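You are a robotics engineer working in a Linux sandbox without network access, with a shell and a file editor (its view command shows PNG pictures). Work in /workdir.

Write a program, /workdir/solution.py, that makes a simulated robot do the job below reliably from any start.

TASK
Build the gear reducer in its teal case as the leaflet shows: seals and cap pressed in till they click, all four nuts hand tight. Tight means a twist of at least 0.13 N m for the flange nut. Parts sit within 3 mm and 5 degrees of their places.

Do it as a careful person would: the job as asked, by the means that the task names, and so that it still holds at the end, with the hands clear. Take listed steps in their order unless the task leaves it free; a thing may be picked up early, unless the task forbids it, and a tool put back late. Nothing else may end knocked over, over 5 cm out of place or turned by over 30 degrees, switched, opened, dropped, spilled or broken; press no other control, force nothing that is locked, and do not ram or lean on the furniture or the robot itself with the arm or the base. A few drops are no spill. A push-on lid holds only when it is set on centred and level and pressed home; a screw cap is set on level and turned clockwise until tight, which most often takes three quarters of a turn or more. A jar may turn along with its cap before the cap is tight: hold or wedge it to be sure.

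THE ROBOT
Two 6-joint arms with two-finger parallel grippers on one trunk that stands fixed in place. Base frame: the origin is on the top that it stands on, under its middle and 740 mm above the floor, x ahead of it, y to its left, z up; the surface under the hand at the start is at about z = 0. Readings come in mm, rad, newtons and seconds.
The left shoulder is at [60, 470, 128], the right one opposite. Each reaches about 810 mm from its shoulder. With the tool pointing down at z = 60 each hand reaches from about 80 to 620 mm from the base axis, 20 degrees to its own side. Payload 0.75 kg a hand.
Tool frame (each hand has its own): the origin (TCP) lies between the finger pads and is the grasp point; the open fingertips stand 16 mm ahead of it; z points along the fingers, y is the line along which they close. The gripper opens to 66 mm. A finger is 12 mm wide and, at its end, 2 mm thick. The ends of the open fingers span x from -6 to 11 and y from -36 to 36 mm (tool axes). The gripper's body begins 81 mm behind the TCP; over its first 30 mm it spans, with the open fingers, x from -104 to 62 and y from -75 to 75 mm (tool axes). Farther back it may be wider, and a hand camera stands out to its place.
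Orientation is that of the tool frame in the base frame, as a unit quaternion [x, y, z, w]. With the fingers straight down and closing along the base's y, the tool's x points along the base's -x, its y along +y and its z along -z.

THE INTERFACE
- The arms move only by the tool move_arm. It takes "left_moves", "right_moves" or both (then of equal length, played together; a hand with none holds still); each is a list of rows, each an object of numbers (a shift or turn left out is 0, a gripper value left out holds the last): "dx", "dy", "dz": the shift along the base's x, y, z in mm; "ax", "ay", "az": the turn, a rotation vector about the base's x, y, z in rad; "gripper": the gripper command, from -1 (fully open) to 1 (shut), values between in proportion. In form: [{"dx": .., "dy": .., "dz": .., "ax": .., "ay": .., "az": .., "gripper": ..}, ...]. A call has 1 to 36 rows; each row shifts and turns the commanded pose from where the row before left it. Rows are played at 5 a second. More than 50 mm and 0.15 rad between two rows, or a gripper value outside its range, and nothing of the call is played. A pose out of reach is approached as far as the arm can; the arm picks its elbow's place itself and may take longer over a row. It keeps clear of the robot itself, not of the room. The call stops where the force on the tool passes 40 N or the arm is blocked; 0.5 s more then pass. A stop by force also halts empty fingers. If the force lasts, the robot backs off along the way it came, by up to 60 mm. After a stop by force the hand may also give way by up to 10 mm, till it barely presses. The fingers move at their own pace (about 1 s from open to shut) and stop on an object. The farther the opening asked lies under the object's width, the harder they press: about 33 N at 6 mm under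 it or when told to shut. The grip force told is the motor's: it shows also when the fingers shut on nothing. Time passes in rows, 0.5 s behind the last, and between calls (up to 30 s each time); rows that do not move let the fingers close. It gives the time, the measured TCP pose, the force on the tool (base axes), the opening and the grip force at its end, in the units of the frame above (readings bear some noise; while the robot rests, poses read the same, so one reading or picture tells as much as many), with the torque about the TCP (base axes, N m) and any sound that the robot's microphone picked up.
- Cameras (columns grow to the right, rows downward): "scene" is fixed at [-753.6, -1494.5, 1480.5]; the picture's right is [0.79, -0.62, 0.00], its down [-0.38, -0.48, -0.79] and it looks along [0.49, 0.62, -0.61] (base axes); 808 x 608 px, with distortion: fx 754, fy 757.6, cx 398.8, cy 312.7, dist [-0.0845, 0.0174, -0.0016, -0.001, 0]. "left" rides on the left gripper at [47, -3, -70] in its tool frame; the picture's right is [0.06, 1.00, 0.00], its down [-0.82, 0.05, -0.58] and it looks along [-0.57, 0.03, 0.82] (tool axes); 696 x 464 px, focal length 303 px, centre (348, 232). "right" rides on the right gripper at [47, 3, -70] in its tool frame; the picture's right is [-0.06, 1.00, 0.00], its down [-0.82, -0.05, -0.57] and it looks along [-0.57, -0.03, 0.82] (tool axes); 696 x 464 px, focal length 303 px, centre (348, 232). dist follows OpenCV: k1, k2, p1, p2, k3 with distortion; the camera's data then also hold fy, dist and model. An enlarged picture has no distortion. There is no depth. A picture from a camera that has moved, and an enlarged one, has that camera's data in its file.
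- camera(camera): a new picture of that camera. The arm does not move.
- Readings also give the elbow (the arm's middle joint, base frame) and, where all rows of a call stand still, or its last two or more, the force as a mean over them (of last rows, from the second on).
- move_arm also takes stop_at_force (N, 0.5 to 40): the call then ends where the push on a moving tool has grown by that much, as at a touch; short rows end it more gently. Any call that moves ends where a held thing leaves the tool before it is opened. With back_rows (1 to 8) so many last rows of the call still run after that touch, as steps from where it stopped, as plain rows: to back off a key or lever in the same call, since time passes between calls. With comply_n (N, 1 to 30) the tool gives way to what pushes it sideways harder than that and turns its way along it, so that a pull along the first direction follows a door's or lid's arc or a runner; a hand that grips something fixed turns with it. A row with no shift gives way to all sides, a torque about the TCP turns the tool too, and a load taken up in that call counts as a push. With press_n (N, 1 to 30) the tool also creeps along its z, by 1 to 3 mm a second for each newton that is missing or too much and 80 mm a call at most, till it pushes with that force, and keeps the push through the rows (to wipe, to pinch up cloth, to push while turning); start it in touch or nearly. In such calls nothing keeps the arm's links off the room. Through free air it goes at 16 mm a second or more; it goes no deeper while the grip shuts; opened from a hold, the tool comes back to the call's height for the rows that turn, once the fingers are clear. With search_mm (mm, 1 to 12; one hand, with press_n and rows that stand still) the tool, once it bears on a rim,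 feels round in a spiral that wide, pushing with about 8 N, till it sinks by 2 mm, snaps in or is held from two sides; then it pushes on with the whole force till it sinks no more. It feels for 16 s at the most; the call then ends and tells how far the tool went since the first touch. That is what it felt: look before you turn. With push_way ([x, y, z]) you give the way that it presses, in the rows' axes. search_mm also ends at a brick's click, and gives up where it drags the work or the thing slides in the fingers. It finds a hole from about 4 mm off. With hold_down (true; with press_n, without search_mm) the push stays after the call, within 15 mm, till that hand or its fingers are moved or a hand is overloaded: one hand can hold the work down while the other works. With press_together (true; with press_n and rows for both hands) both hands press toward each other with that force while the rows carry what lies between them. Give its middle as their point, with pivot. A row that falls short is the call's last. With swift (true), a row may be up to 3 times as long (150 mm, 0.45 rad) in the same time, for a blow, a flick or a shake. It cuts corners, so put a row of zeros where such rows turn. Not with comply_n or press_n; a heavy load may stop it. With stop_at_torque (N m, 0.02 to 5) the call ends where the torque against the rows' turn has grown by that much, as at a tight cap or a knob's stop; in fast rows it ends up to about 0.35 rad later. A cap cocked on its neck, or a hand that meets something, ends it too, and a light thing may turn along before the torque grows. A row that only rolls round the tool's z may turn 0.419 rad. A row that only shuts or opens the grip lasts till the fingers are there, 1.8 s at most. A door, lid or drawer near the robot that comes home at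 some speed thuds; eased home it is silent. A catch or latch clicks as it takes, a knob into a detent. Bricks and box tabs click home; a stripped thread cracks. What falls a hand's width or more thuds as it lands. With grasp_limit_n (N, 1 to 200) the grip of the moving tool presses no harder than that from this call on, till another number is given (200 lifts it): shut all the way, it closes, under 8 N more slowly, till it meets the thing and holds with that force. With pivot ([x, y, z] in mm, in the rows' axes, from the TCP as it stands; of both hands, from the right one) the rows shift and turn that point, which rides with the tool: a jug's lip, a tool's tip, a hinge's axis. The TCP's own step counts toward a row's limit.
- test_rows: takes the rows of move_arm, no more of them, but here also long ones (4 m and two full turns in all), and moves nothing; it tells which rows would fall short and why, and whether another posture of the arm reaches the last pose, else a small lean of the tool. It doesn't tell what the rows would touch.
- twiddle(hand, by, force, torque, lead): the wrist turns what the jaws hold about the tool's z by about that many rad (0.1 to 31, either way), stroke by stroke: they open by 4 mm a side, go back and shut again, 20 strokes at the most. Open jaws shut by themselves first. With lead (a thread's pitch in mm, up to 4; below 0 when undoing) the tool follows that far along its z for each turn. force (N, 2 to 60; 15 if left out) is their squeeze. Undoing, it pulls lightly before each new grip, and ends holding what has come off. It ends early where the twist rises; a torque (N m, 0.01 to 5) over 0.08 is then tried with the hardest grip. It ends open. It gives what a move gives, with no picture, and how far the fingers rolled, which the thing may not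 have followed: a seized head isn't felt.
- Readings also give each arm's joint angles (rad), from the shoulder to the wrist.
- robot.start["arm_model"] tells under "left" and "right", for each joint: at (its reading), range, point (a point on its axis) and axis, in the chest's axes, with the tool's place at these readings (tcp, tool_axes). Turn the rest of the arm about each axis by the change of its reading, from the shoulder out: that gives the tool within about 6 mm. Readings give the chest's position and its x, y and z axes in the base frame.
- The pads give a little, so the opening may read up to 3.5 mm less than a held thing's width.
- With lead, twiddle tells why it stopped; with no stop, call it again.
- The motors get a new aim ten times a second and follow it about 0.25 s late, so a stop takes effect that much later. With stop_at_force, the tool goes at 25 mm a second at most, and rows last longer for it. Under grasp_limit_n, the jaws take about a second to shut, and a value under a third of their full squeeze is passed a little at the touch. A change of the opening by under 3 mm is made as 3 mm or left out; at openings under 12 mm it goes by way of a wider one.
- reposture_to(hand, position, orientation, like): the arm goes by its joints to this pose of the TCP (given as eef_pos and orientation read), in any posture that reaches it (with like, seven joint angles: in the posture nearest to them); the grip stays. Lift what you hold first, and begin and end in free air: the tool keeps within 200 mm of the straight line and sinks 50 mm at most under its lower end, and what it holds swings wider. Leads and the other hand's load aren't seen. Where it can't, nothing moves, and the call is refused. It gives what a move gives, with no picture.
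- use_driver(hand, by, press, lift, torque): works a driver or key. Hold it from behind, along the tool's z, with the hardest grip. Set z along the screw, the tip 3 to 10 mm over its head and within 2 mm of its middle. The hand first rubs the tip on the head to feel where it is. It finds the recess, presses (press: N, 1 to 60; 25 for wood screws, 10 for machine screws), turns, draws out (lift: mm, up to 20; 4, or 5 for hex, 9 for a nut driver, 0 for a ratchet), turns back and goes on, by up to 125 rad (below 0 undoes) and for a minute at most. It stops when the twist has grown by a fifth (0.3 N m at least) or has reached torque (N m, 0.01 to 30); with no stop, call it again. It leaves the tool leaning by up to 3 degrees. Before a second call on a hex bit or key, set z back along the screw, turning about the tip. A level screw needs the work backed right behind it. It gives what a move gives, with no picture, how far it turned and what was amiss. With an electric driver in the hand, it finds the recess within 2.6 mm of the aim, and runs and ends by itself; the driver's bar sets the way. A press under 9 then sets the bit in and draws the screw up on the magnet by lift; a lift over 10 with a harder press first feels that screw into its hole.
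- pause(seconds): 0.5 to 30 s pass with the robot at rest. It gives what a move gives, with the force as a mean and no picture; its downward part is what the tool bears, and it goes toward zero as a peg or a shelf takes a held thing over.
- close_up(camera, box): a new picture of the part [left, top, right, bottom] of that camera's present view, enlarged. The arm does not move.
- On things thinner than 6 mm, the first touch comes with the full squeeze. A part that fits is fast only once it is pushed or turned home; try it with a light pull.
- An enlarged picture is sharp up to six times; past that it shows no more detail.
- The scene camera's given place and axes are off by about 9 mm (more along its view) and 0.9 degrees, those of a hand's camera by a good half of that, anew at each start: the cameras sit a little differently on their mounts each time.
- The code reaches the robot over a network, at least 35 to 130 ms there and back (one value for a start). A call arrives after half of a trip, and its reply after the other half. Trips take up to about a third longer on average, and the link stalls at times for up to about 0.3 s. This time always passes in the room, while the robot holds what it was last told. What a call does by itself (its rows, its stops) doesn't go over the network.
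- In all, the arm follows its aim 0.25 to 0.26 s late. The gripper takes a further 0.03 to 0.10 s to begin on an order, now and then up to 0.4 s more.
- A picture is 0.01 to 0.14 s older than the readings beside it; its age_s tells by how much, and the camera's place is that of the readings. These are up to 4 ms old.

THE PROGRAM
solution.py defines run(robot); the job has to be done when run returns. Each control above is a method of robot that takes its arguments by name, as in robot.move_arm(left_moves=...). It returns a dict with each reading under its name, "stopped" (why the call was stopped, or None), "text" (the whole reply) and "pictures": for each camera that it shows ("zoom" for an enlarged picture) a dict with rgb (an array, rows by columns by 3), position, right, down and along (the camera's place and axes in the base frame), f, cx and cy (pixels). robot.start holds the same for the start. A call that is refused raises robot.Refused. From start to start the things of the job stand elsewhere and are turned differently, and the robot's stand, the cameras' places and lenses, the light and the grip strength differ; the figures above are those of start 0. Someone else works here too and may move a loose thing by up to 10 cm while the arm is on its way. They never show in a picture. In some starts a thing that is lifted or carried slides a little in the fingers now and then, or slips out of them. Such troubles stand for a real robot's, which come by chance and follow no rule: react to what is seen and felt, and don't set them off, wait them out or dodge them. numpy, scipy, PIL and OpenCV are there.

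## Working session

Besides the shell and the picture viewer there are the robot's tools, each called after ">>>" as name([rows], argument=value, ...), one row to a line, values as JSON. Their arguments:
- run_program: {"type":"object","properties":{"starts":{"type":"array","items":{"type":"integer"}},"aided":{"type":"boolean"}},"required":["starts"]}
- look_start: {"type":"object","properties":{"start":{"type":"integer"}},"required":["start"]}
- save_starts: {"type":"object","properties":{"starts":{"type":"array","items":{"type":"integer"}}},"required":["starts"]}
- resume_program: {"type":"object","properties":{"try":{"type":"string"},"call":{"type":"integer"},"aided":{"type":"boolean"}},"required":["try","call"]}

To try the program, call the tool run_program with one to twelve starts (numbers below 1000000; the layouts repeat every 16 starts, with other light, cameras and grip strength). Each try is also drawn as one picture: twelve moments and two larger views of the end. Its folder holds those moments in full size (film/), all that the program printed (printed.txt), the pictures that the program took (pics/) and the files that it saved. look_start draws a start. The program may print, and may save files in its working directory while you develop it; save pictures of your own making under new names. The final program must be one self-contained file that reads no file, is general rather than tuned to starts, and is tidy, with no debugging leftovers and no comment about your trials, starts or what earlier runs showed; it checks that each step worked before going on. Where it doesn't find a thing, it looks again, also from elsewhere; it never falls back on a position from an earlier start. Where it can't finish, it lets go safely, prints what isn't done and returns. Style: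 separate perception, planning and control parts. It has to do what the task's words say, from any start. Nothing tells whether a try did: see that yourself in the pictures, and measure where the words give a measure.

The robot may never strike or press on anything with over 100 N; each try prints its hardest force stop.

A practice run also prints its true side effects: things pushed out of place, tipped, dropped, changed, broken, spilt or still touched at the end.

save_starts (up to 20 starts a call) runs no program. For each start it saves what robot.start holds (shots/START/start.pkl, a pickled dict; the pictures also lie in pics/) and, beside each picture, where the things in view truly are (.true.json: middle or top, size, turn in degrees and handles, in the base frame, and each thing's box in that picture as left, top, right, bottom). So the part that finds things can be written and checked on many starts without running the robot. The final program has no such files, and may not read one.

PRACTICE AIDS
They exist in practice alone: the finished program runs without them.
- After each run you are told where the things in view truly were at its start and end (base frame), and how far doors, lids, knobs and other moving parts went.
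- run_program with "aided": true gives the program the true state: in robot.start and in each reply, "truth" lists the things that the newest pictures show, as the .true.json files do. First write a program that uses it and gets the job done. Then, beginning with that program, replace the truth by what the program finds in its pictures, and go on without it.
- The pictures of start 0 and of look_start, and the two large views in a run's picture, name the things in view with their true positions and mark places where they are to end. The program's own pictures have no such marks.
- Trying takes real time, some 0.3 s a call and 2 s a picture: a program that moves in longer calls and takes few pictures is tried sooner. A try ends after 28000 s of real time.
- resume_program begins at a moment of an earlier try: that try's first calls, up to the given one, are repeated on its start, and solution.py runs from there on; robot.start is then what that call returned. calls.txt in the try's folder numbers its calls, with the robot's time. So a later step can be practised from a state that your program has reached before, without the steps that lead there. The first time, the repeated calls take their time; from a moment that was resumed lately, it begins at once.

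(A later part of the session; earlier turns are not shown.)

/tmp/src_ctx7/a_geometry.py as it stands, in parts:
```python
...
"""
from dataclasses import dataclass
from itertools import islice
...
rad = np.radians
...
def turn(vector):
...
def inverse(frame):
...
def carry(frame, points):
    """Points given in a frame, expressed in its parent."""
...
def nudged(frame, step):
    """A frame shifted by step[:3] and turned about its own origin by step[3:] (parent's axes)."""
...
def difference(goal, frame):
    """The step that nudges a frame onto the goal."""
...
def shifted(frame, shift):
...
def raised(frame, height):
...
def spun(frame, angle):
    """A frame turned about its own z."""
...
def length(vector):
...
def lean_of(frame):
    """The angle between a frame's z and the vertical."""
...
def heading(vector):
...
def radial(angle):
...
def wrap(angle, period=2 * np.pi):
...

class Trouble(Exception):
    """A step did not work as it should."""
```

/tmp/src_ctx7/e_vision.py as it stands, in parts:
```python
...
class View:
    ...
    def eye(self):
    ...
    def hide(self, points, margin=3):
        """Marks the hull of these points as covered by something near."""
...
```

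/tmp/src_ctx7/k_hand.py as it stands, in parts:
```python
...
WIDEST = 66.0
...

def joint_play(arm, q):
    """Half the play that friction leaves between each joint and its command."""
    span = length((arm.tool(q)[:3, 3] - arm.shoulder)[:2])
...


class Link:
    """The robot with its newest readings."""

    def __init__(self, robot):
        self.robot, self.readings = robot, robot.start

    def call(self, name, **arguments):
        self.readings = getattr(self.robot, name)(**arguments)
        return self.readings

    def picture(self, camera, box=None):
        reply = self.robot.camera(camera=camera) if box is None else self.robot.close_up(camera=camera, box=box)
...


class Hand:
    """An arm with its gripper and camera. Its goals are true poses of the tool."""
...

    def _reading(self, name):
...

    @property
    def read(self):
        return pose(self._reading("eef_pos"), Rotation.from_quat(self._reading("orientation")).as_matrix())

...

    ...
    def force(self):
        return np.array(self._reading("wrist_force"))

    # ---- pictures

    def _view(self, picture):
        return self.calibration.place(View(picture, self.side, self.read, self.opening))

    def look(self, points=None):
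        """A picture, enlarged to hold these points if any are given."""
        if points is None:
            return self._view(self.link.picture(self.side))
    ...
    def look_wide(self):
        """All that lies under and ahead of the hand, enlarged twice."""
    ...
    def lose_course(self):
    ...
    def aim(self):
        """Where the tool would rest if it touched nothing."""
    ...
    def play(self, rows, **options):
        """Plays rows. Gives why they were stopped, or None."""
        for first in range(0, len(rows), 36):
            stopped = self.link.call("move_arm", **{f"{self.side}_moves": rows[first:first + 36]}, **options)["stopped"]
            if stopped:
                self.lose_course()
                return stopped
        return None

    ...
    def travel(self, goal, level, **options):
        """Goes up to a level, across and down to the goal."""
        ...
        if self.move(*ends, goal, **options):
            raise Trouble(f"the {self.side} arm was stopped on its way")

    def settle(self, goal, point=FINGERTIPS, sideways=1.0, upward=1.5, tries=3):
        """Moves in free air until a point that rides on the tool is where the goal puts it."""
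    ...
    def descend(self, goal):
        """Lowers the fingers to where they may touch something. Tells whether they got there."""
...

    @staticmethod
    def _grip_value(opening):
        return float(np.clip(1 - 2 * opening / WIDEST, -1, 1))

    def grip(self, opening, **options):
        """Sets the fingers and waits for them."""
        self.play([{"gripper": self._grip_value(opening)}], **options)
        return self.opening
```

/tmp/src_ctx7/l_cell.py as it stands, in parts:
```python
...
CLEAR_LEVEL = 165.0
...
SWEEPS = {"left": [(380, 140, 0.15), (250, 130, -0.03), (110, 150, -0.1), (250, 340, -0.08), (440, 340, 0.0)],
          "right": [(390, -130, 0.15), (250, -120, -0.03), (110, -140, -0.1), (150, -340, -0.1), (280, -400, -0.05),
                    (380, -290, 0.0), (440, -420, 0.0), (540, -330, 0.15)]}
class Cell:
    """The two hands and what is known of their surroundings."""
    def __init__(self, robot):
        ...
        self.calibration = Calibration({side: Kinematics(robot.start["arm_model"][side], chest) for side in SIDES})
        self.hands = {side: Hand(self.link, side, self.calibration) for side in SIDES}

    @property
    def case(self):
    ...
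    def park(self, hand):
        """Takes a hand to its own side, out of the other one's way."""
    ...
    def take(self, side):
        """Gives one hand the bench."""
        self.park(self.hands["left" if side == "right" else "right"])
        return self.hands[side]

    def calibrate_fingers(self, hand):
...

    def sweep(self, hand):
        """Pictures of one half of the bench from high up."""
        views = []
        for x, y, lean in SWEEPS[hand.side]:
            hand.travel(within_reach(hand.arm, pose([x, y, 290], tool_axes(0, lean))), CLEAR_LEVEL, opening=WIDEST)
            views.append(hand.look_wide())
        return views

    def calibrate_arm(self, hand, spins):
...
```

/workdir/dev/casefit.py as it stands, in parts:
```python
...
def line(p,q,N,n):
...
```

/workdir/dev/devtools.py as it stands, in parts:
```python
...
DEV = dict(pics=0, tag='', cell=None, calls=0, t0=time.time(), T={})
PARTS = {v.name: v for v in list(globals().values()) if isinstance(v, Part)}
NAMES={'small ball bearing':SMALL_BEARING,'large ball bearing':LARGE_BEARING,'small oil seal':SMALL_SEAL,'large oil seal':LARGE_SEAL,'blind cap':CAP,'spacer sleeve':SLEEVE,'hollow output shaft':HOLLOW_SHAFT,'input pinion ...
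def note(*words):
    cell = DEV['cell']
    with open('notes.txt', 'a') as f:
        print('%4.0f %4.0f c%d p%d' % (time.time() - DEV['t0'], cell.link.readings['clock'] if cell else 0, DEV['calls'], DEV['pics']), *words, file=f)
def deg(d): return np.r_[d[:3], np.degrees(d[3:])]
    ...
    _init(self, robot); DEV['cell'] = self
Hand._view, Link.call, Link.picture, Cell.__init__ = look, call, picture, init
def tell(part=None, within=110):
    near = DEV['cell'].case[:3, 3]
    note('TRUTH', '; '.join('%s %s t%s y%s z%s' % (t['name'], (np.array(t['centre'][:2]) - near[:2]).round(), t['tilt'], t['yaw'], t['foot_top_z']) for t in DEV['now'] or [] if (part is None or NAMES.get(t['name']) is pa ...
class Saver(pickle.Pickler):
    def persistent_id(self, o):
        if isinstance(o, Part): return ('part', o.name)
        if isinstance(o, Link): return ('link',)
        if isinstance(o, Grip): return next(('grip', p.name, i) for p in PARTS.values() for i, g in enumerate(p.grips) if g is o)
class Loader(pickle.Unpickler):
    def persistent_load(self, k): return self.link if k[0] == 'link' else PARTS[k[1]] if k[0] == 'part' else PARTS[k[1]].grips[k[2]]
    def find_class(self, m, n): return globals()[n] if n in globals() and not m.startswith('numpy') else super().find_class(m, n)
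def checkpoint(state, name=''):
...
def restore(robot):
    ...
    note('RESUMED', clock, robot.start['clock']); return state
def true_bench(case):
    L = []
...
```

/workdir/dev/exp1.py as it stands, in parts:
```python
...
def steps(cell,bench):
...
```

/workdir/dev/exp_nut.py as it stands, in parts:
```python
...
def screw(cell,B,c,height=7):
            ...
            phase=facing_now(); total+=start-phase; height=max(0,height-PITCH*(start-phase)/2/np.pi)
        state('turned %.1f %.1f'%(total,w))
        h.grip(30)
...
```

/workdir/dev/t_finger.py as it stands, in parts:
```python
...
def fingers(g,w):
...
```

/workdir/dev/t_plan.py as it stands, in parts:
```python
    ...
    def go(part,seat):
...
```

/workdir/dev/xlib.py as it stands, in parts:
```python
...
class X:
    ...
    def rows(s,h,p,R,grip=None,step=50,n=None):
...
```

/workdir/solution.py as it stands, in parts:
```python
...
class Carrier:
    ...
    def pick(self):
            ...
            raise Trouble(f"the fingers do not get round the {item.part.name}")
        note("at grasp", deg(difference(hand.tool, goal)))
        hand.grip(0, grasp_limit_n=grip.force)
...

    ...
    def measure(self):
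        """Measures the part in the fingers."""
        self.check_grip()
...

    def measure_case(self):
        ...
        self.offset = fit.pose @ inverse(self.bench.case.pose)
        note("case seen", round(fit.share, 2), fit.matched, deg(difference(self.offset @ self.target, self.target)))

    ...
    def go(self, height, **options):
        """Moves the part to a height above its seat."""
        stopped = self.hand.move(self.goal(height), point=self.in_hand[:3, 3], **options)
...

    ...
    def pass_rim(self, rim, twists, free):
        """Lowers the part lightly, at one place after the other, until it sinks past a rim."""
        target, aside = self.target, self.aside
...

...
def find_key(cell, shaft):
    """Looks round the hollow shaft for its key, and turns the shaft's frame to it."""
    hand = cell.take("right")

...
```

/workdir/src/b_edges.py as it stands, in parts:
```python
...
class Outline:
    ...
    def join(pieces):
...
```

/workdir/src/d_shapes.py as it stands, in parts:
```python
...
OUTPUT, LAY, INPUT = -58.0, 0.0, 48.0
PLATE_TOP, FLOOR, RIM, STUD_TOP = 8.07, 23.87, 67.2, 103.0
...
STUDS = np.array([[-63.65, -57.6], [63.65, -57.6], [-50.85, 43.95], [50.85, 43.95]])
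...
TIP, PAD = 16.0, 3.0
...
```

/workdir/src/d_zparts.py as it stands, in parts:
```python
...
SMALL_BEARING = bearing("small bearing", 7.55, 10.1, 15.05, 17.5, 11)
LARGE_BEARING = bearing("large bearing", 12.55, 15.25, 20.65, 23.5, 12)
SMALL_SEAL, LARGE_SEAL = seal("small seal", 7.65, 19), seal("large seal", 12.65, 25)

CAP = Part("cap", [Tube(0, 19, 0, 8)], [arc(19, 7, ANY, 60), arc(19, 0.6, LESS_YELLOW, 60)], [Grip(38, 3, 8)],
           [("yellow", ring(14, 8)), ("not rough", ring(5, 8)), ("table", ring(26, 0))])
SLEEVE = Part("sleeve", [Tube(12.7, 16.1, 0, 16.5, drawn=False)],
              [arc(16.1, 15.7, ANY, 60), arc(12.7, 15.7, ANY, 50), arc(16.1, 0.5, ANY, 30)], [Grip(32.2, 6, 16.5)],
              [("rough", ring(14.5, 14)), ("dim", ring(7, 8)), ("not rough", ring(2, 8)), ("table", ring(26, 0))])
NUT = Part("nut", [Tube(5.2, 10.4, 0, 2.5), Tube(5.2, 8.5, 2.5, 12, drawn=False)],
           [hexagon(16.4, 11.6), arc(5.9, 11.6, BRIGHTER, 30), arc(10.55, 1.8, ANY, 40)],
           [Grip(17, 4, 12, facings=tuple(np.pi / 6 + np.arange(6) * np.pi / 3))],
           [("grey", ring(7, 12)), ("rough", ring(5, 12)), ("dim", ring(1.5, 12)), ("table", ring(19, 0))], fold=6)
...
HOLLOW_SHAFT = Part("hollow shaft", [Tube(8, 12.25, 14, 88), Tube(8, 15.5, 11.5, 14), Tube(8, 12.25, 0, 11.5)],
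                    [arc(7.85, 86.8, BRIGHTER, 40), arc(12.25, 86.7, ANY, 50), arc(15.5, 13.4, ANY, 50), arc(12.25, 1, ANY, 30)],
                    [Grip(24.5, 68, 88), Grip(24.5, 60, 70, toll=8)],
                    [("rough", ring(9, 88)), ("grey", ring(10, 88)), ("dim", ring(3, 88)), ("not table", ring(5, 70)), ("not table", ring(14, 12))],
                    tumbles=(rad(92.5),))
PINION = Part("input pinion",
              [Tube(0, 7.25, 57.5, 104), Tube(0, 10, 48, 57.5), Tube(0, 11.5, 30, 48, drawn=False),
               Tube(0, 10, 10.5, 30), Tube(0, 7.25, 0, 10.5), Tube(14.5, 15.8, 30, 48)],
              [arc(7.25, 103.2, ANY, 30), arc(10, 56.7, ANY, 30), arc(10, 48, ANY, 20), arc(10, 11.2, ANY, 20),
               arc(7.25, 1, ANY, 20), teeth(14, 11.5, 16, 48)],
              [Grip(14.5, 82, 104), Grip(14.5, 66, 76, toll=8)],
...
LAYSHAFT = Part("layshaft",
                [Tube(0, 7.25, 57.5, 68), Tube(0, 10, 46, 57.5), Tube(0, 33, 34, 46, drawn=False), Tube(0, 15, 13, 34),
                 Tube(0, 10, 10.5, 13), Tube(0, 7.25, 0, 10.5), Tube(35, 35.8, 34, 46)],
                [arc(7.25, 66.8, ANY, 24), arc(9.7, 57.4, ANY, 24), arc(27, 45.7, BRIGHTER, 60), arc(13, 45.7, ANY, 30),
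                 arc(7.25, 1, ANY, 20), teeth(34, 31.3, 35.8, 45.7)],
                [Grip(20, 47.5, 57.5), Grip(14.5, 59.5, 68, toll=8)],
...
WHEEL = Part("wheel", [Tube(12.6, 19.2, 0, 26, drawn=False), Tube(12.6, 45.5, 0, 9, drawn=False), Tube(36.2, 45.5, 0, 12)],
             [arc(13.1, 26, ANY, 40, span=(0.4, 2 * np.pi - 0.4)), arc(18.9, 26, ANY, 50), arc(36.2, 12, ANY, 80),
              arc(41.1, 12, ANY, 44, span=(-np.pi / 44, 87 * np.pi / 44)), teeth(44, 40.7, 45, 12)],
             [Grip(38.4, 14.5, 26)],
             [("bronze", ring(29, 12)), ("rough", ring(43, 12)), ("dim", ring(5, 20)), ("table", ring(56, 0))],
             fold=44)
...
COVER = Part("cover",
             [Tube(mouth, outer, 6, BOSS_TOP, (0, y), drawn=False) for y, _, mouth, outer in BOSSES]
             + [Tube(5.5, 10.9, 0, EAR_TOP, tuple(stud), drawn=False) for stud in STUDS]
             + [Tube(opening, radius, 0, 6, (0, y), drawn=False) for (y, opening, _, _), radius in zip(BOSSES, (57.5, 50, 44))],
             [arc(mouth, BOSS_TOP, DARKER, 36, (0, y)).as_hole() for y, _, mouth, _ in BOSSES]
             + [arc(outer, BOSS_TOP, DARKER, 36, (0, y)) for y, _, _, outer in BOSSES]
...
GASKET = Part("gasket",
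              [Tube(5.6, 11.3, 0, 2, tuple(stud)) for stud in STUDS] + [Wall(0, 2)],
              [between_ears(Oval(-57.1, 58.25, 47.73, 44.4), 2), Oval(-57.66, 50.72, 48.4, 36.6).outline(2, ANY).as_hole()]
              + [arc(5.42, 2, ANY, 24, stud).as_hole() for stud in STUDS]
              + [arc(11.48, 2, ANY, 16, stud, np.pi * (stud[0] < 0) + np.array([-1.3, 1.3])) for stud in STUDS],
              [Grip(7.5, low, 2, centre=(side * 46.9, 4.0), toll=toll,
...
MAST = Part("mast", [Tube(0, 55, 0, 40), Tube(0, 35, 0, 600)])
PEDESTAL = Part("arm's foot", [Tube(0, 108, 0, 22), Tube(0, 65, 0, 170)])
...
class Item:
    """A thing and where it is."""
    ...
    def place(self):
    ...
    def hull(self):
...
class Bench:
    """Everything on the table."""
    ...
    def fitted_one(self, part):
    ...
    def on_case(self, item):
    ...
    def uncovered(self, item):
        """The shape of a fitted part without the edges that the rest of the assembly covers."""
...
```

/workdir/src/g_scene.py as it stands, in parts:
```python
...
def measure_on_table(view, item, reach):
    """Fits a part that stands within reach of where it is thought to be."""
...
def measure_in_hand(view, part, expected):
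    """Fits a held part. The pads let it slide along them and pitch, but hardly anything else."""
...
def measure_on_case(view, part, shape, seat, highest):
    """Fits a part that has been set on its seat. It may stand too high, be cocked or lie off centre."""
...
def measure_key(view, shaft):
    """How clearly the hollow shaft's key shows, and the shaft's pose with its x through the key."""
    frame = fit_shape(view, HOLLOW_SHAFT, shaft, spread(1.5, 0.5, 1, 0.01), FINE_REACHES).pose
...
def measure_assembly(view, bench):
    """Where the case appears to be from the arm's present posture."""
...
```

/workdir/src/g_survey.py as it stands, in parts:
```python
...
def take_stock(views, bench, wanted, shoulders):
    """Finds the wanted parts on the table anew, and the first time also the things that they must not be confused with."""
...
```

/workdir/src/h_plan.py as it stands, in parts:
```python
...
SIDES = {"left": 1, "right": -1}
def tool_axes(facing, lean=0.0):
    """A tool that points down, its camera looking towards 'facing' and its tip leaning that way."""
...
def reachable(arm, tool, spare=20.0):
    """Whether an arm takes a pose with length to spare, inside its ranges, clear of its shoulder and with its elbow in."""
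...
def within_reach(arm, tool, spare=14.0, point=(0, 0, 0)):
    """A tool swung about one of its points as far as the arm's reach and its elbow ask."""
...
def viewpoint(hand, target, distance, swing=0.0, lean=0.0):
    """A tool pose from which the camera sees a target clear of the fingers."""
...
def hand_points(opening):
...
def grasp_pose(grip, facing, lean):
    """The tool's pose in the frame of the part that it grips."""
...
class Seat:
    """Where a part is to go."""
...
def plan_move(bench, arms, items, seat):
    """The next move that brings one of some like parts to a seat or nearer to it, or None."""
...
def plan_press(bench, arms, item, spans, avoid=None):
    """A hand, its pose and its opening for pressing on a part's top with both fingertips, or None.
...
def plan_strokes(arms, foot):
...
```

```bash
cd /workdir; python - <<'E'
def sub(path, old, new, count=1):
    s=open(path).read(); assert old in s,(path,old); open(path,'w').write(s.replace(old,new,count))
sub('src/a_geometry.py','''class Trouble(Exception):
    """A step did not work as it should."""


''','''
''')
K='src/k_hand.py'
sub(K,'''def joint_play(arm, q):''','''class Trouble(Exception):
    """Something did not work as it should."""


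class Missing(Trouble):
    """A part is not where it was thought to be."""


class Slipped(Trouble):
    """A part is no longer between the fingers."""


class Hopeless(Exception):
    """The job cannot go on."""


def joint_play(arm, q):''')
sub(K,'''    """The robot with its newest readings."""

    def __init__(self, robot):
        self.robot, self.readings = robot, robot.start

    def call(self, name, **arguments):
        self.readings = getattr(self.robot, name)(**arguments)
        return self.readings
''','''    """The robot with its newest readings and the number of clicks heard so far."""

    def __init__(self, robot):
        self.robot, self.readings, self.clicks = robot, robot.start, 0

    def move(self, **arguments):
        """Plays rows. Gives why they were stopped, or None."""
        try:
            self.readings = self.robot.move_arm(**arguments)
        except self.robot.Refused as refusal:
            return f"refused: {refusal}"
        heard = [line for line in self.readings["text"].splitlines() if line.startswith("heard")]
        self.clicks += any(word in line for line in heard for word in ("snap", "click"))
        return self.readings["stopped"]
''')
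sub(K,'''        return np.array(self._reading("wrist_force"))
''','''        return np.array(self._reading("wrist_force"))

    @property
    def torque(self):
        return np.array(self._reading("torque"))

    @property
    def squeeze(self):
        return self._reading("gripper_force")
''')
sub(K,'''            stopped = self.link.call("move_arm", **{f"{self.side}_moves": rows[first:first + 36]}, **options)["stopped"]
            if stopped:
                self.lose_course()
                return stopped
''','''            stopped = self.link.move(**{f"{self.side}_moves": rows[first:first + 36]}, **options)
            if stopped:
                self.lose_course()
                if "left the tool" in stopped:
                    raise Slipped(f"a part slid out of the {self.side} hand")
                return stopped
''')
s=open(K).read()
a=s.index('    @property\n    def clicked'); b=s.index('    @staticmethod\n    def _grip_value')
s=s[:a]+'''    def rise(self, height):
        """Goes straight up, slowly at first."""
        start = self.aim
        self.move(raised(start, min(12, height)), raised(start, height), pace=12)

    def bear_down(self, force):
        """Pushes down harder and harder, up to a force or a click, and eases off."""
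        depth, clicks = 0.0, self.link.clicks
        while self.link.clicks == clicks and self.force[2] < force and depth < 1.8 * force:
            step = float(np.clip(0.7 * (force - self.force[2]), 3, 12))
            if self.play([{"dz": -step / 3}] * 3 + [{"dz": 0.0}] * 2):
                return
            depth += step
            note("   bear", depth, self.force, self.tool[:3, 3])
        if depth:
            self.play([{"dz": depth / 4}] * 4)

'''+s[b:]
s=s.replace('''    def grip(self, opening, **options):
        """Sets the fingers and waits for them."""
        self.play([{"gripper": self._grip_value(opening)}], **options)
''','''    def grip(self, opening):
        """Sets the fingers and waits for them."""
        self.play([{"gripper": self._grip_value(opening)}])
''')
open(K,'w').write(s)

L='src/l_cell.py'
sub(L,'''        self.hands = {side: Hand(self.link, side, self.calibration) for side in SIDES}
''','''        self.arms = self.calibration.arms
        self.hands = {side: Hand(self.link, side, self.calibration) for side in SIDES}
        self.active = self.hands["left"]
''')
sub(L,'''        return self.hands[side]
''','''        self.active = self.hands[side]
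        return self.active
''')
sub(L,'''    def sweep(self, hand):
        """Pictures of one half of the bench from high up."""
        views = []
        for x, y, lean in SWEEPS[hand.side]:
            hand.travel(within_reach(hand.arm, pose([x, y, 290], tool_axes(0, lean))), CLEAR_LEVEL, opening=WIDEST)
            views.append(hand.look_wide())
        return views
''','''    def sweep(self, hand, variant=0):
        """Pictures of one half of the bench from high up. Each variant sees it from other places."""
        views = []
        for x, y, lean in SWEEPS[hand.side]:
            stop = within_reach(hand.arm, pose([x, y, 290], tool_axes(0, lean)))
            other = within_reach(hand.arm, nudged(stop, np.r_[40 * radial(2.4 * variant), 0.3 * (-1) ** variant * Z]))
            hand.travel(other if variant and reachable(hand.arm, other, 10) else stop, CLEAR_LEVEL, opening=WIDEST)
            views.append(hand.look_wide())
        return views

    def sweep_again(self, variant):
        first = self.active.side
        return [view for side in sorted(SIDES, key=lambda side: side != first) for view in self.sweep(self.take(side), variant)]

    def view_of(self, target):
        """Takes the hand that is better placed to where it looks down on a point of the case."""
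        distance = max(175.0, 240 - target[2])
        stands = {side: viewpoint(hand, target, distance) for side, hand in self.hands.items()}
        side = max(SIDES, key=lambda side: lean_of(stands[side]) + 0.2 * (side == self.active.side))
        hand = self.take(side)
        hand.travel(stands[side], CLEAR_LEVEL - 15)
        hand.grip(WIDEST)
        return hand
''')
s=open(L).read().replace('raise Trouble(','raise Hopeless('); open(L,'w').write(s)
E
cat > src/m_skills.py <<'E'

# ======================================================================================
# CONTROL: carrying parts
# ======================================================================================

# Where a part is tried, one after the other, when it does not enter its seat.
PECKS = np.vstack([np.zeros((3, 3)), (0.5 + 0.1 * np.arange(15))[:, None] * radial(2.4 * np.arange(15))])
# The openings asked for a pinch that is too light to buckle the gasket, from its width downward.
LIGHT_PINCHES = (0.4, 0.1, -0.1, -0.2, -0.2, -0.25, -0.25, -0.3, -0.3, -0.35, -0.35, -0.4)
PLAINLY_SEEN = 0.45


def around(points, margin):
    return np.vstack([points + margin * way for way in (X, -X, Y, -Y)])


def case_offset(view, bench):
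    """The small motion that takes the case to where it appears from the arm's present posture."""
    fit = measure_assembly(view, bench)
    note("case seen", round(fit.share, 2), fit.matched, deg(difference(fit.pose, bench.case.pose)))
    return fit.pose @ inverse(bench.case.pose) if fit.share > 0.35 and fit.matched > 60 else np.eye(4)


class Carrier:
    """A hand that takes one part to a seat."""

    def __init__(self, cell, bench, hold):
        self.bench, self.hold = bench, hold
        self.item, self.part, self.seat, self.grip = hold.item, hold.item.part, hold.seat, hold.grip
        self.hand = cell.take(hold.side)
        self.in_hand, self.holding = inverse(hold.grasp), False
        self.target, self.offset, self.aside = None, np.eye(4), np.zeros(3)

    @property
    def pose(self):
        return self.hand.tool @ self.in_hand

    # ---- picking up

    def _over(self, height):
        """The tool's pose with its fingertips so far from touching the part."""
        tool = self.item.pose @ self.hold.grasp
        if self.item.upright:
            return raised(tool, self.part.height - self.grip.low + height)
        return shifted(tool, -(18 + height) * tool[:3, 2])

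    def _sight(self, reach):
        view = self.hand.look(around(self.item.hull, reach + 4))
        if self.bench.on_case(self.item):
            fit = measure_on_case(view, self.part, self.bench.uncovered(self.item), self.item.pose, 0)
        else:
            fit = measure_on_table(view, self.item, reach)
        change = difference(fit.pose, self.item.pose)
        note("sight", self.part.name, round(fit.share, 2), deg(change))
        if fit.share < PLAINLY_SEEN:
            raise Missing(f"the {self.part.name} is not where it was")
        self.item.pose = fit.pose
        return change

    def approach(self):
        """Goes over the part and measures it. Tells whether it stands as the plan took it to."""
        self.hand.travel(within_reach(self.hand.arm, self._over(35)), CLEAR_LEVEL, opening=WIDEST)
        self.hand.grip(WIDEST)
        change = self._sight(9)
        return length(change[:3]) < 8 and length(change[3:]) < rad(6)

    def _straddle(self):
        """Brings the open fingers round the part."""
        hand, grip = self.hand, self.grip
        for _ in range(4):
            hand.move(self._over(14), pace=20)
            hand.grip(WIDEST)
            self._sight(3)
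            hand.move(self._over(5), pace=10, opening=grip.width + 2 * grip.room)
            hand.settle(self._over(5), sideways=1.5, upward=2.5)
            if hand.descend(self.item.pose @ self.hold.grasp):
                return
            note("STALLED", deg(difference(hand.tool, self.item.pose @ self.hold.grasp)))
        raise Missing(f"the fingers do not get round the {self.part.name}")

    def _pinch_lightly(self):
        for margin in LIGHT_PINCHES:
            self.hand.grip(self.grip.width + 6.5)
            self.hand.grip(self.grip.width + margin)
            note("pinch", margin, self.hand.opening, self.hand.squeeze)
            if self.hand.squeeze > 1.1 and self.hand.opening < self.grip.width + 0.3:
                return

    def pick(self):
        hand = self.hand
        self._straddle()
        note("at grasp", deg(difference(hand.tool, self.item.pose @ self.hold.grasp)))
        if self.part is GASKET:
            self._pinch_lightly()
        else:
            hand.grip(0)
        note("gripped", hand.opening, self.grip.width)
        self.in_hand = inverse(hand.tool) @ self.item.pose
        self.in_hand[1, 3] = inverse(self.hold.grasp)[1, 3]
        self.holding = True
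        self.check_grip()
        hand.rise(max(30.0, self.seat.pose[2, 3] + self.seat.entry + 15 - self.item.place[2]) if self.bench.on_case(self.item) else 30.0)

    @property
    def has_part(self):
        return self.holding and -5 < self.hand.opening - self.grip.width < 3

    def check_grip(self):
        if not self.has_part:
            raise Slipped(f"the {self.part.name} is not between the fingers")

    def measure(self):
        """Measures the part in the fingers."""
        self.check_grip()
        view = self.hand.look(around(carry(self.pose, self.part.hull), 7))
        fit = measure_in_hand(view, self.part, self.pose)
        note("in hand", round(fit.share, 2), fit.matched, deg(difference(inverse(view.tool) @ fit.pose, self.in_hand)), deg(difference(inverse(view.tool) @ fit.pose, inverse(self.hold.grasp))))
        if fit.share > 0.35:
            self.in_hand = inverse(view.tool) @ fit.pose
        elif self.part is GASKET:
            raise Slipped("the gasket is not between the fingers")

    # ---- setting down

    def _measure_case(self):
        if self.bench.on_case(Item(self.part, self.target)):
            view = self.hand.look()
            if self.part is not GASKET:
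                view.hide(carry(self.pose, self.part.hull))
            self.offset = case_offset(view, self.bench)

    def _goal(self, height):
        return shifted(self.offset @ self.target, height * Z + self.aside) @ inverse(self.in_hand)

    def _go(self, height, **options):
        """Moves the part to a height above its seat."""
        self.hand.move(self._goal(height), point=self.in_hand[:3, 3], **options)
        note("   go %.1f" % height, self.aside[:2], deg(difference(self.pose, self.offset @ self.target)), self.hand.force)

    @property
    def height(self):
        return (self.pose - self.offset @ self.target)[2, 3]

    @property
    def off_centre(self):
        """How far sideways the part's worst point is from where it is to go."""
        ends = self.part.hull[self.part.hull[:, 2] < 1] if self.seat.keyed else np.zeros((1, 3))
        return np.linalg.norm((carry(self.pose, ends) - carry(self.offset @ self.target, ends))[:, :2], axis=1).max()

    def bring(self, target, entry):
        """Carries the part to just above the height at which it meets its seat."""
        hand = self.hand
        self.target, self.offset, self.aside = target, np.eye(4), np.zeros(3)
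        self.measure()
        hang = max((tool[2, 3] - carry(tool @ self.in_hand, self.part.hull)[:, 2].min() for tool in (hand.tool, self._goal(0))))
        hand.travel(within_reach(hand.arm, self._goal(entry + 60)), CLEAR_LEVEL - TIP + hang, pace=40)
        for height, pace in ((entry + 16, 12), (entry + 9, 8)):
            self.measure()
            self._measure_case()
            self._go(height, pace=pace)

    def _pass_rim(self, rim, free):
        """Lowers the part lightly, at one place after the other, until it sinks past a rim."""
        target, aside, twists = self.target, self.aside, self.seat.twists
        for attempt, peck in enumerate(PECKS):
            self.target, self.aside = spun(target, twists[attempt % len(twists)]), aside + peck
            if attempt or self.height > rim + 6:
                self._go(rim + 4, pace=5, touch=not free)
            if attempt % 2:
                self.measure()
            self._go(rim - 3.5, pace=2.5, touch=True)
            if self.height < rim - 1.6:
                note("ENTERED", rim, attempt)
                return
        raise Trouble(f"the {self.part.name} does not enter its place")

    def _centre(self, height):
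        """Sets the part at a height again and again until it stands well centred there."""
        for attempt in range(14):
            self._go(height + 6, pace=5)
            self._go(height, pace=3, touch=True)
            self.measure()
            note("centre", attempt, self.off_centre, self.height)
            if self.off_centre < 0.8 + 0.05 * attempt and self.height < height + 2.5:
                return
        raise Trouble(f"the {self.part.name} does not come to stand over its place")

    def insert(self):
        seat = self.seat
        self.bring(spun(seat.pose, self.hold.set_down - self.hold.taken), seat.entry)
        if seat.by_eye:
            self._centre(seat.release)
            return
        for index, rim in enumerate(seat.rims):
            self._pass_rim(rim, free=index == 0)
        for deeper in (0, 2, 4):
            if self.height > seat.release + 1.2:
                self._go(seat.release - deeper, pace=4, touch=True)
        self.measure()

    def let_go(self):
        """Opens as far as there is room and lifts the fingers clear. The part is then taken to be at its target."""
        hand, grip = self.hand, self.grip
        clearance = self.bench.clearance([self.item])
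        fitting = (room for room in np.arange(grip.room, 2.5, -1) if
                   clearance(carry(hand.tool, hand_points(grip.width + 2 * room))) > 1)
        hand.grip(grip.width + 2 * next(fitting, 2.5))
        self.holding, self.item.pose = False, self.target
        self.withdraw()

    def withdraw(self):
        self.hand.rise(max(30.0, self.item.hull[:, 2].max() + 30 - self.hand.aim[2, 3],
                           self.bench.on_case(self.item) * (STUD_TOP + 25 - self.hand.aim[2, 3])))

    def put_back(self):
        """Lifts the part out of wherever it is and sets it down where it came from."""
        self.hand.rise(max(10.0, STUD_TOP + 25 - self.pose[2, 3]))
        self.bring(self.item.pose, 0)
        self._go(0, pace=3, touch=True)
        self.let_go()


# ======================================================================================
# CONTROL: checking, pressing and tightening
# ======================================================================================


def inspect(cell, bench, item, highest):
    """Where a part that should be at its place in the case truly is, or None if it is not seen there."""
    hand = cell.view_of(carry(item.pose, item.part.height * Z))
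    offset = case_offset(hand.look(), bench)
    view = hand.look(around(item.hull, 12))
    fit = measure_on_case(view, item.part, bench.uncovered(item), offset @ item.pose, highest)
    note("INSPECT", item.part.name, round(fit.share, 2), fit.matched, deg(difference(fit.pose, offset @ item.pose)))
    note(tell(item.part))
    return inverse(offset) @ fit.pose if fit.share > PLAINLY_SEEN else None


def press(cell, bench, item, spans, force, avoid=None):
    """Presses on a part with both fingertips. Gives the pose in which it did."""
    plan = plan_press(bench, cell.arms, item, spans, avoid)
    if plan is None:
        raise Trouble(f"no hand gets at the {item.part.name} to press it")
    side, goal, span = plan
    hand = cell.take(side)
    hand.travel(within_reach(hand.arm, raised(goal, 60)), CLEAR_LEVEL, opening=WIDEST)
    goal = case_offset(hand.look(), bench) @ goal
    hand.move(raised(goal, 26), pace=15, opening=span)
    hand.move(raised(goal, 18), pace=8)
    hand.move(raised(goal, -2), pace=4, touch=True)
    note("touched", side, span, deg(difference(hand.tool, goal)), hand.force)
    hand.bear_down(force)
    hand.move(raised(goal, 25), raised(goal, 60), pace=12)
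    return goal


def find_key(cell, shaft):
    """Looks round the hollow shaft for its key, and turns the shaft's frame to it."""
    hand = cell.take("right")
    inward = heading(hand.arm.shoulder - shaft.place)

    def look_from(direction):
        facing = inward + np.clip(wrap(direction - inward), -2.7, 2.7) + np.pi
        stand = within_reach(hand.arm, pose(shaft.place + (shaft.part.height + 35) * Z, tool_axes(facing)))
        hand.travel(stand, stand[2, 3], opening=WIDEST)
        score, frame = measure_key(hand.look(around(carry(shaft.pose, [10 * Z, 75 * Z]), 22)), shaft.pose)
        note("key", round(score, 3), round(np.degrees(heading(frame[:3, 0])) + 90, 1))
        return score, frame

    for swing in rad([0, 80, 150, 40, -40, -80, -150, -115, 115]):
        score, frame = look_from(inward + swing)
        if score > 0.14:
            score, frame = look_from(heading(frame[:3, 0]))
            if score > 0.15:
                shaft.pose = frame
                return
    raise Trouble("the hollow shaft's key is not seen")


class Fastener:
    """A hand that runs a nut down its stud, stroke by stroke, and tightens it."""
    PITCH, FLAT, OPEN = 1.5, np.pi / 3, 30.0
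    TIGHT = 0.25

    def __init__(self, cell, bench, nut, travel):
        self.grip, self.height = NUT.grips[0], travel
        plan = plan_strokes(cell.arms, nut.place + travel * Z)
        if plan is None:
            raise Hopeless("no hand can turn a nut on one of the studs")
        side, self.lean, self.half = plan
        self.hand, self.foot = cell.take(side), nut.place
        self.outward = heading(self.foot - self.hand.arm.shoulder)
        self.flats = heading(nut.pose[:3, 0]) + self.grip.facings[0]
        self.hand.travel(within_reach(self.hand.arm, raised(self._at(self.outward), 55)), CLEAR_LEVEL, opening=WIDEST)
        self.foot = carry(case_offset(self.hand.look(), bench), self.foot)
        self.idle = 0.0             # the twist read while the nut turns freely
        note("strokes", side, np.degrees([self.lean, self.half]))

    @property
    def facing(self):
        return self.outward + wrap(heading(self.hand.tool[:3, 1]) - np.pi / 2 - self.outward)

    def _at(self, facing, lower=0.0):
        return pose(self.foot + (self.height - lower) * Z) @ grasp_pose(self.grip, facing, self.lean)

    def _arc(self, start, end, lower=0.0):
        count = int(abs(end - start) / 0.13) + 1
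        return [self._at(start + (end - start) * share, lower * share) for share in np.arange(1, count + 1) / count]

    def _stroke_start(self):
        """The facing farthest anticlockwise at which the pads lie on two flats."""
        return self.flats + self.FLAT * np.floor((self.outward + self.half + 0.2 - self.flats) / self.FLAT)

    def _take_hold(self):
        """Swings the open fingers back round the nut and closes them on its flats."""
        hand = self.hand
        for _ in range(4):
            start = self._stroke_start()
            hand.move(*self._arc(self.facing, start))
            hand.settle(self._at(start), sideways=1.5)
            width = hand.grip(0)
            if 14 < width < 19.3:
                return start
            note("nut width", width)
            hand.grip(self.OPEN)
            self.height = max(-1.0, self.height + (2 if width > 19 else -3))
        raise Trouble("the fingers find no nut on the stud")

    def _twist(self):
        """Turns the gripped nut on in small steps. Tells whether it stands a tight nut's twist."""
        start = self.facing
        for angle in start - 0.04 * np.arange(1, 12):
            self.hand.move(self._at(angle), touch=True)
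            note("   twist", round(start - angle, 2), round(start - self.facing, 3), self.hand.torque, self.idle, self.hand.opening)
            if self.hand.torque[2] - self.idle > self.TIGHT:
                self.hand.move(self._at(self.facing), touch=True)
                return True
        return False

    def run(self):
        """Turns the nut until it is tight. Tells whether it got so."""
        hand, turned = self.hand, 0.0
        hand.move(raised(self._at(self._stroke_start()), 16), pace=20, opening=self.OPEN)
        hand.move(self._at(self._stroke_start()), pace=6)
        try:
            while turned < 55:
                start, end = self._take_hold(), self.outward - self.half
                lower = self.PITCH * (start - end) / (2 * np.pi) + (2.5 if turned < 4 else 0)
                stopped = hand.move(*self._arc(start, end, lower), touch=True, stop_at_torque=0.25)
                tight = stopped and self._twist()
                if not stopped:
                    self.idle = hand.torque[2]
                self.flats, swept = self.facing, max(0.3, start - self.facing)
                self.height = max(0.0, self.height - self.PITCH * swept / (2 * np.pi))
                turned += swept
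                note("turned %.1f" % turned, hand.tool[:3, 3] - self.foot, hand.opening, hand.force, hand.torque, bool(stopped))
                hand.grip(self.OPEN)
                if tight:
                    return True
            return False
        finally:
            hand.grip(self.OPEN)
            hand.rise(45)
E
cat > src/n_job.py <<'E'

# ======================================================================================
# CONTROL: the leaflet's steps
# ======================================================================================

ATTEMPTS = 8
MESHING = tuple(np.array([0, 0.5, 0.25, -0.25]) * 2 * np.pi / PINION.fold)
KEYING = tuple(rad([0, 0, 3, -3, 6, -6]))
NUT_TRAVEL = 7.5                # how far a nut's thread takes it down


@dataclass
class Step:
    """A part and its seat, which is given in the case's frame."""
    name: str
    part: Part
    seat: Seat
    spans: tuple = ()           # the openings at which the fingertips can press on it
    clicks: bool = False


def at(y, z, x=0.0):
    return pose([x, y, z])


STEPS = [
    Step("large bearing in the case", LARGE_BEARING, Seat(at(OUTPUT, 17), (6.9,), 3), (36,)),
    Step("layshaft's bearing in the case", SMALL_BEARING, Seat(at(LAY, 17), (6.9,), 3), (24, 16)),
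    Step("pinion's bearing in the case", SMALL_BEARING, Seat(at(INPUT, 17), (6.9,), 3), (24, 16)),
    Step("hollow shaft", HOLLOW_SHAFT, Seat(at(OUTPUT, 18), (11,))),
    Step("wheel", WHEEL, Seat(at(OUTPUT, 32), (74, 19), keyed=True, hosts=(HOLLOW_SHAFT,), twists=KEYING)),
    Step("sleeve", SLEEVE, Seat(at(OUTPUT, 58), (48,), 2, hosts=(HOLLOW_SHAFT,))),
    Step("layshaft", LAYSHAFT, Seat(at(LAY, 18), (13, 10), twists=MESHING)),
    Step("input pinion", PINION, Seat(at(INPUT, 18), (16, 10), twists=MESHING)),
    Step("gasket", GASKET, Seat(at(0, 67.5), release=37.5, keyed=True, by_eye=True)),
    Step("cover", COVER, Seat(at(0, 69.5), (33.5, 5.5), keyed=True, hosts=(LAYSHAFT, PINION, GASKET))),
    Step("large bearing in the cover", LARGE_BEARING, Seat(at(OUTPUT, 75.5), (30.5,), 12, hosts=(COVER,)), (36,)),
    Step("layshaft's bearing in the cover", SMALL_BEARING, Seat(at(LAY, 75.5), (17,), 12, hosts=(COVER,)), (22,)),
    Step("pinion's bearing in the cover", SMALL_BEARING, Seat(at(INPUT, 75.5), (46.5,), 12, hosts=(COVER,)), (22,)),
    Step("small seal", SMALL_SEAL, Seat(at(INPUT, 86.5), (35.5,), 3, hosts=(COVER,)), (24,), clicks=True),
    Step("cap", CAP, Seat(at(LAY, 86.5), release=3.5, hosts=(COVER,), by_eye=True), (16,), clicks=True),
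    Step("large seal", LARGE_SEAL, Seat(at(OUTPUT, 87.5), (18.5,), 2, hosts=(COVER,)), (35,), clicks=True),
    *(Step(f"nut {number}", NUT, Seat(at(y, 85.5, x), (17.5,), NUT_TRAVEL, hosts=(COVER,)))
      for number, (x, y) in enumerate(STUDS, 1)),
]


class Job:
    """Works through the steps, checks each one and mends what went wrong."""

    def __init__(self, robot):
        self.cell, self.bench = Cell(robot), None
        self.todo, self.surveys = list(STEPS), 0

    def _take_stock(self, views):
        take_stock(views, self.bench, [step.part for step in self.todo], [arm.shoulder for arm in self.cell.arms.values()])
        self.surveys += 1
        note("STOCK", [(item.part.name, item.place.round().tolist(), np.round(getattr(item, "why", 0), 2).tolist()) for item in self.bench.loose])

    def look_round(self):
        views = self.cell.look_round()
        robot = [Item(MAST, pose([-10, 0, 0]))] + [Item(PEDESTAL, pose(arm.shoulder * (1, 1, 0))) for arm in self.cell.arms.values()]
        self.bench = Bench(self.cell.case, robot)
        self._take_stock(views)

    def look_again(self):
        self._take_stock(self.cell.sweep_again(self.surveys))

    def _seat(self, step):
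        """A step's seat in the base frame."""
        frame = self.bench.case.pose @ step.seat.pose
        if step.part is WHEEL:
            shaft = self.bench.fitted_one(HOLLOW_SHAFT)
            find_key(self.cell, shaft)
            frame[:3, :3] = shaft.pose[:3, :3]
        hosts = tuple(item for item in self.bench.fitted if item.part in step.seat.hosts)
        return replace(step.seat, pose=frame, hosts=hosts)

    def _reach_for(self, part, seat):
        """A hand that stands over a part of this kind and has a way to move it."""
        items = [item for item in self.bench.loose if item.part is part]
        items = [item for item in items if self.bench.on_case(item)] or items
        for _ in range(3):
            hold = plan_move(self.bench, self.cell.arms, items, seat)
            if hold is None:
                raise Missing(f"no {part.name} is within reach")
            note("PLAN", part.name, hold.item.place, hold.side, hold.grip.toll, np.degrees([hold.lean, hold.taken, hold.set_down]), round(hold.merit), hold.seat is seat)
            carrier, items = Carrier(self.cell, self.bench, hold), [hold.item]
            if carrier.approach():
                break
        return carrier

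    def _move_part(self, carrier):
        """Carries out one move. A part that does not go in twice is put back."""
        carrier.pick()
        for last in (False, True):
            try:
                carrier.insert()
                return carrier.let_go()
            except Slipped:
                raise
            except Trouble:
                if last:
                    carrier.put_back()
                    raise
                carrier.hand.rise(max(10.0, carrier.seat.entry + 20 - carrier.height))

    def _fetch(self, part, seat):
        """Brings a part to a seat, by way of the table if no hand can do it in one move."""
        for _ in range(3):
            carrier = self._reach_for(part, seat)
            try:
                self._move_part(carrier)
            except Slipped:
                self.bench.loose.remove(carrier.item)
                carrier.hand.grip(carrier.grip.width + 6)
                carrier.hand.rise(max(20.0, CLEAR_LEVEL - carrier.hand.aim[2, 3]))
                raise
            if carrier.seat is seat:
                self.bench.loose.remove(carrier.item)
                return carrier.item
        raise Trouble(f"the {part.name} does not get to its place")

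    def _is_home(self, step, item, seen):
        miss = difference(seen, item.pose)
        if step.part is GASKET:
            return length(miss[:2]) < 2 and miss[2] < 25
        return length(miss[:2]) < 2 and miss[2] < 2.4 and length(miss[3:5]) < rad(4.2)

    def _secure(self, step, item, seat, clicks):
        """Presses or screws a part home as far as it needs that. Gives whether it is home, and where it was last seen."""
        pressed = None
        for force in (14, 20, 28, None):
            seen = inspect(self.cell, self.bench, item, seat.entry)
            if seen is None or length((seen - item.pose)[:2, 3]) > 2.5:
                return False, seen
            if step.part is NUT:
                if seen[2, 3] > item.place[2] + seat.entry - 3:
                    return False, seen
                item.pose[:3, :3] = turn(heading(seen[:3, 0]) * Z)
                if force and Fastener(self.cell, self.bench, item, float(np.clip(seen[2, 3] - item.place[2], 0, NUT_TRAVEL))).run():
                    seen = inspect(self.cell, self.bench, item, seat.entry)
                    return seen is not None and seen[2, 3] < item.place[2] + 3, seen
            elif not step.clicks and self._is_home(step, item, seen):
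                return True, seen
            elif force and step.spans:
                pressed = press(self.cell, self.bench, item, step.spans, 35 if step.clicks else force, pressed)
                if step.clicks and self.cell.link.clicks > clicks:
                    return True, seen
            else:
                break
        return False, seen

    def _attempt(self, step, clicks):
        """One go at a step. Tells whether its part is home."""
        seat = self._seat(step)
        try:
            item = self._fetch(step.part, seat)
        except Slipped as trouble:
            print(f"{step.name}: {trouble}")
            item = Item(step.part, seat.pose.copy())
        self.bench.fitted.append(item)
        home, seen = False, None
        try:
            home, seen = self._secure(step, item, seat, clicks)
        finally:
            if not home:
                self.bench.fitted.remove(item)
        if home:
            return True
        if seen is None:
            raise Missing(f"the {step.part.name} is not in its place")
        self.bench.loose.append(Item(step.part, seen))
        return False

    def do(self, step):
        clicks = self.cell.link.clicks
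        for _ in range(ATTEMPTS):
            try:
                if self._attempt(step, clicks):
                    return
            except Trouble as trouble:
                print(f"{step.name}: {trouble}")
                note("TROUBLE", repr(trouble))
                if isinstance(trouble, Missing):
                    self.look_again()
        raise Hopeless(f"the {step.part.name} could not be fitted")

    def build(self):
        if self.bench is None:
            self.look_round()
        while self.todo:
            note(begin(self))
            self.do(self.todo[0])
            del self.todo[0]

    def stand_clear(self):
        for hand in (self.cell.active, *self.cell.hands.values()):
            try:
                self.cell.park(hand)
            except Trouble as trouble:
                print(trouble)


def run(robot):
    job = Job(robot)
    try:
        job.build()
    except (Trouble, Hopeless) as reason:
        print(f"Stopped: {reason}. Not done: {', '.join(step.name for step in job.todo)}.")
    else:
        print("The gear reducer is built.")
    job.stand_clear()
E
sed -i 's/^from dataclasses import dataclass$/from dataclasses import dataclass, replace/' src/a_geometry.py
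python - <<'E'
s=open('/workdir/dev/devtools.py').read()
a=s.index('def call(self, name'); b=s.index('def picture(self')
s=s[:a]+'''_move = Link.move
def call(self, **k):
    stopped = _move(self, **k); r = self.readings; DEV['calls'] += 1
    with open('replies.txt', 'a') as f:
        print('#%d' % DEV['calls'], {a: (len(b) if 'moves' in a else b) for a, b in k.items()}, '\\n', '\\n'.join(l for l in r['text'].split('\\n') if not l.startswith('truth')), file=f)
    extra = [l for l in r['text'].split('\\n') if l.strip() and not l.startswith(('clock', 'left_', 'right_', 'chest', 'left joints', 'right joints', 'truth', 'stops so far', 'stopped in'))]
    if extra or stopped: note('  >>', stopped, ' | '.join(extra)[:400])
    DEV['now'] = r.get('truth')
    return stopped
'''+s[b:]
s=s.replace('Hand._view, Link.call,','Hand._view, Link.move,')
s=s.replace("def note(*words):\n","def note(*words):\n    if words == (None,): return\n")
s=s.replace("    near = DEV['cell'].case[:3, 3]\n","    near = DEV['cell'].case[:3, 3]\n    if not DEV.get('now'): return\n")
s=s.replace("        if isinstance(o, Link): return ('link',)\n","        if isinstance(o, Link): return ('link',)\n        if isinstance(o, Step): return ('step', [s.name for s in STEPS].index(o.name))\n")
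s=s.replace("return self.link if k[0] == 'link' else","return self.link if k[0] == 'link' else STEPS[k[1]] if k[0] == 'step' else")
s=s[:s.index('def true_bench')]
s+='''def begin(job):
    DEV['tag'] = job.todo[0].name; checkpoint(job, job.todo[0].name)
    if job.todo[0].name == STOP: raise Hopeless('dev stop')
STOP = None
def run(robot):
    job = restore(robot)
    if job is None: DEV['tag'] = 'round'; job = Job(robot)
    try: job.build()
    except (Trouble, Hopeless) as reason:
        note('GAVE UP', repr(reason)); print('Stopped:', reason, job.todo[0].name)
    except Exception:
        note('CRASH', traceback.format_exc()); print('crash', job.todo[0].name)
    else: note('BUILT'); print('built')
    pickle.dump((job.cell.calibration.state, job.cell.calibration.covariance, job.cell.calibration.rough_case), open('cal.pkl', 'wb'))
    job.stand_clear()
'''
open('/workdir/dev/devtools.py','w').write(s)
E
dev/b.sh
```

```text
2513 solution.pyTraceback (most recent call last):
  File "<stdin>", line 3, in <module>
  File "<stdin>", line 2, in sub
AssertionError: ('src/a_geometry.py', 'class Trouble(Exception):\n    """A step did not work as it should."""\n\n\n')
```

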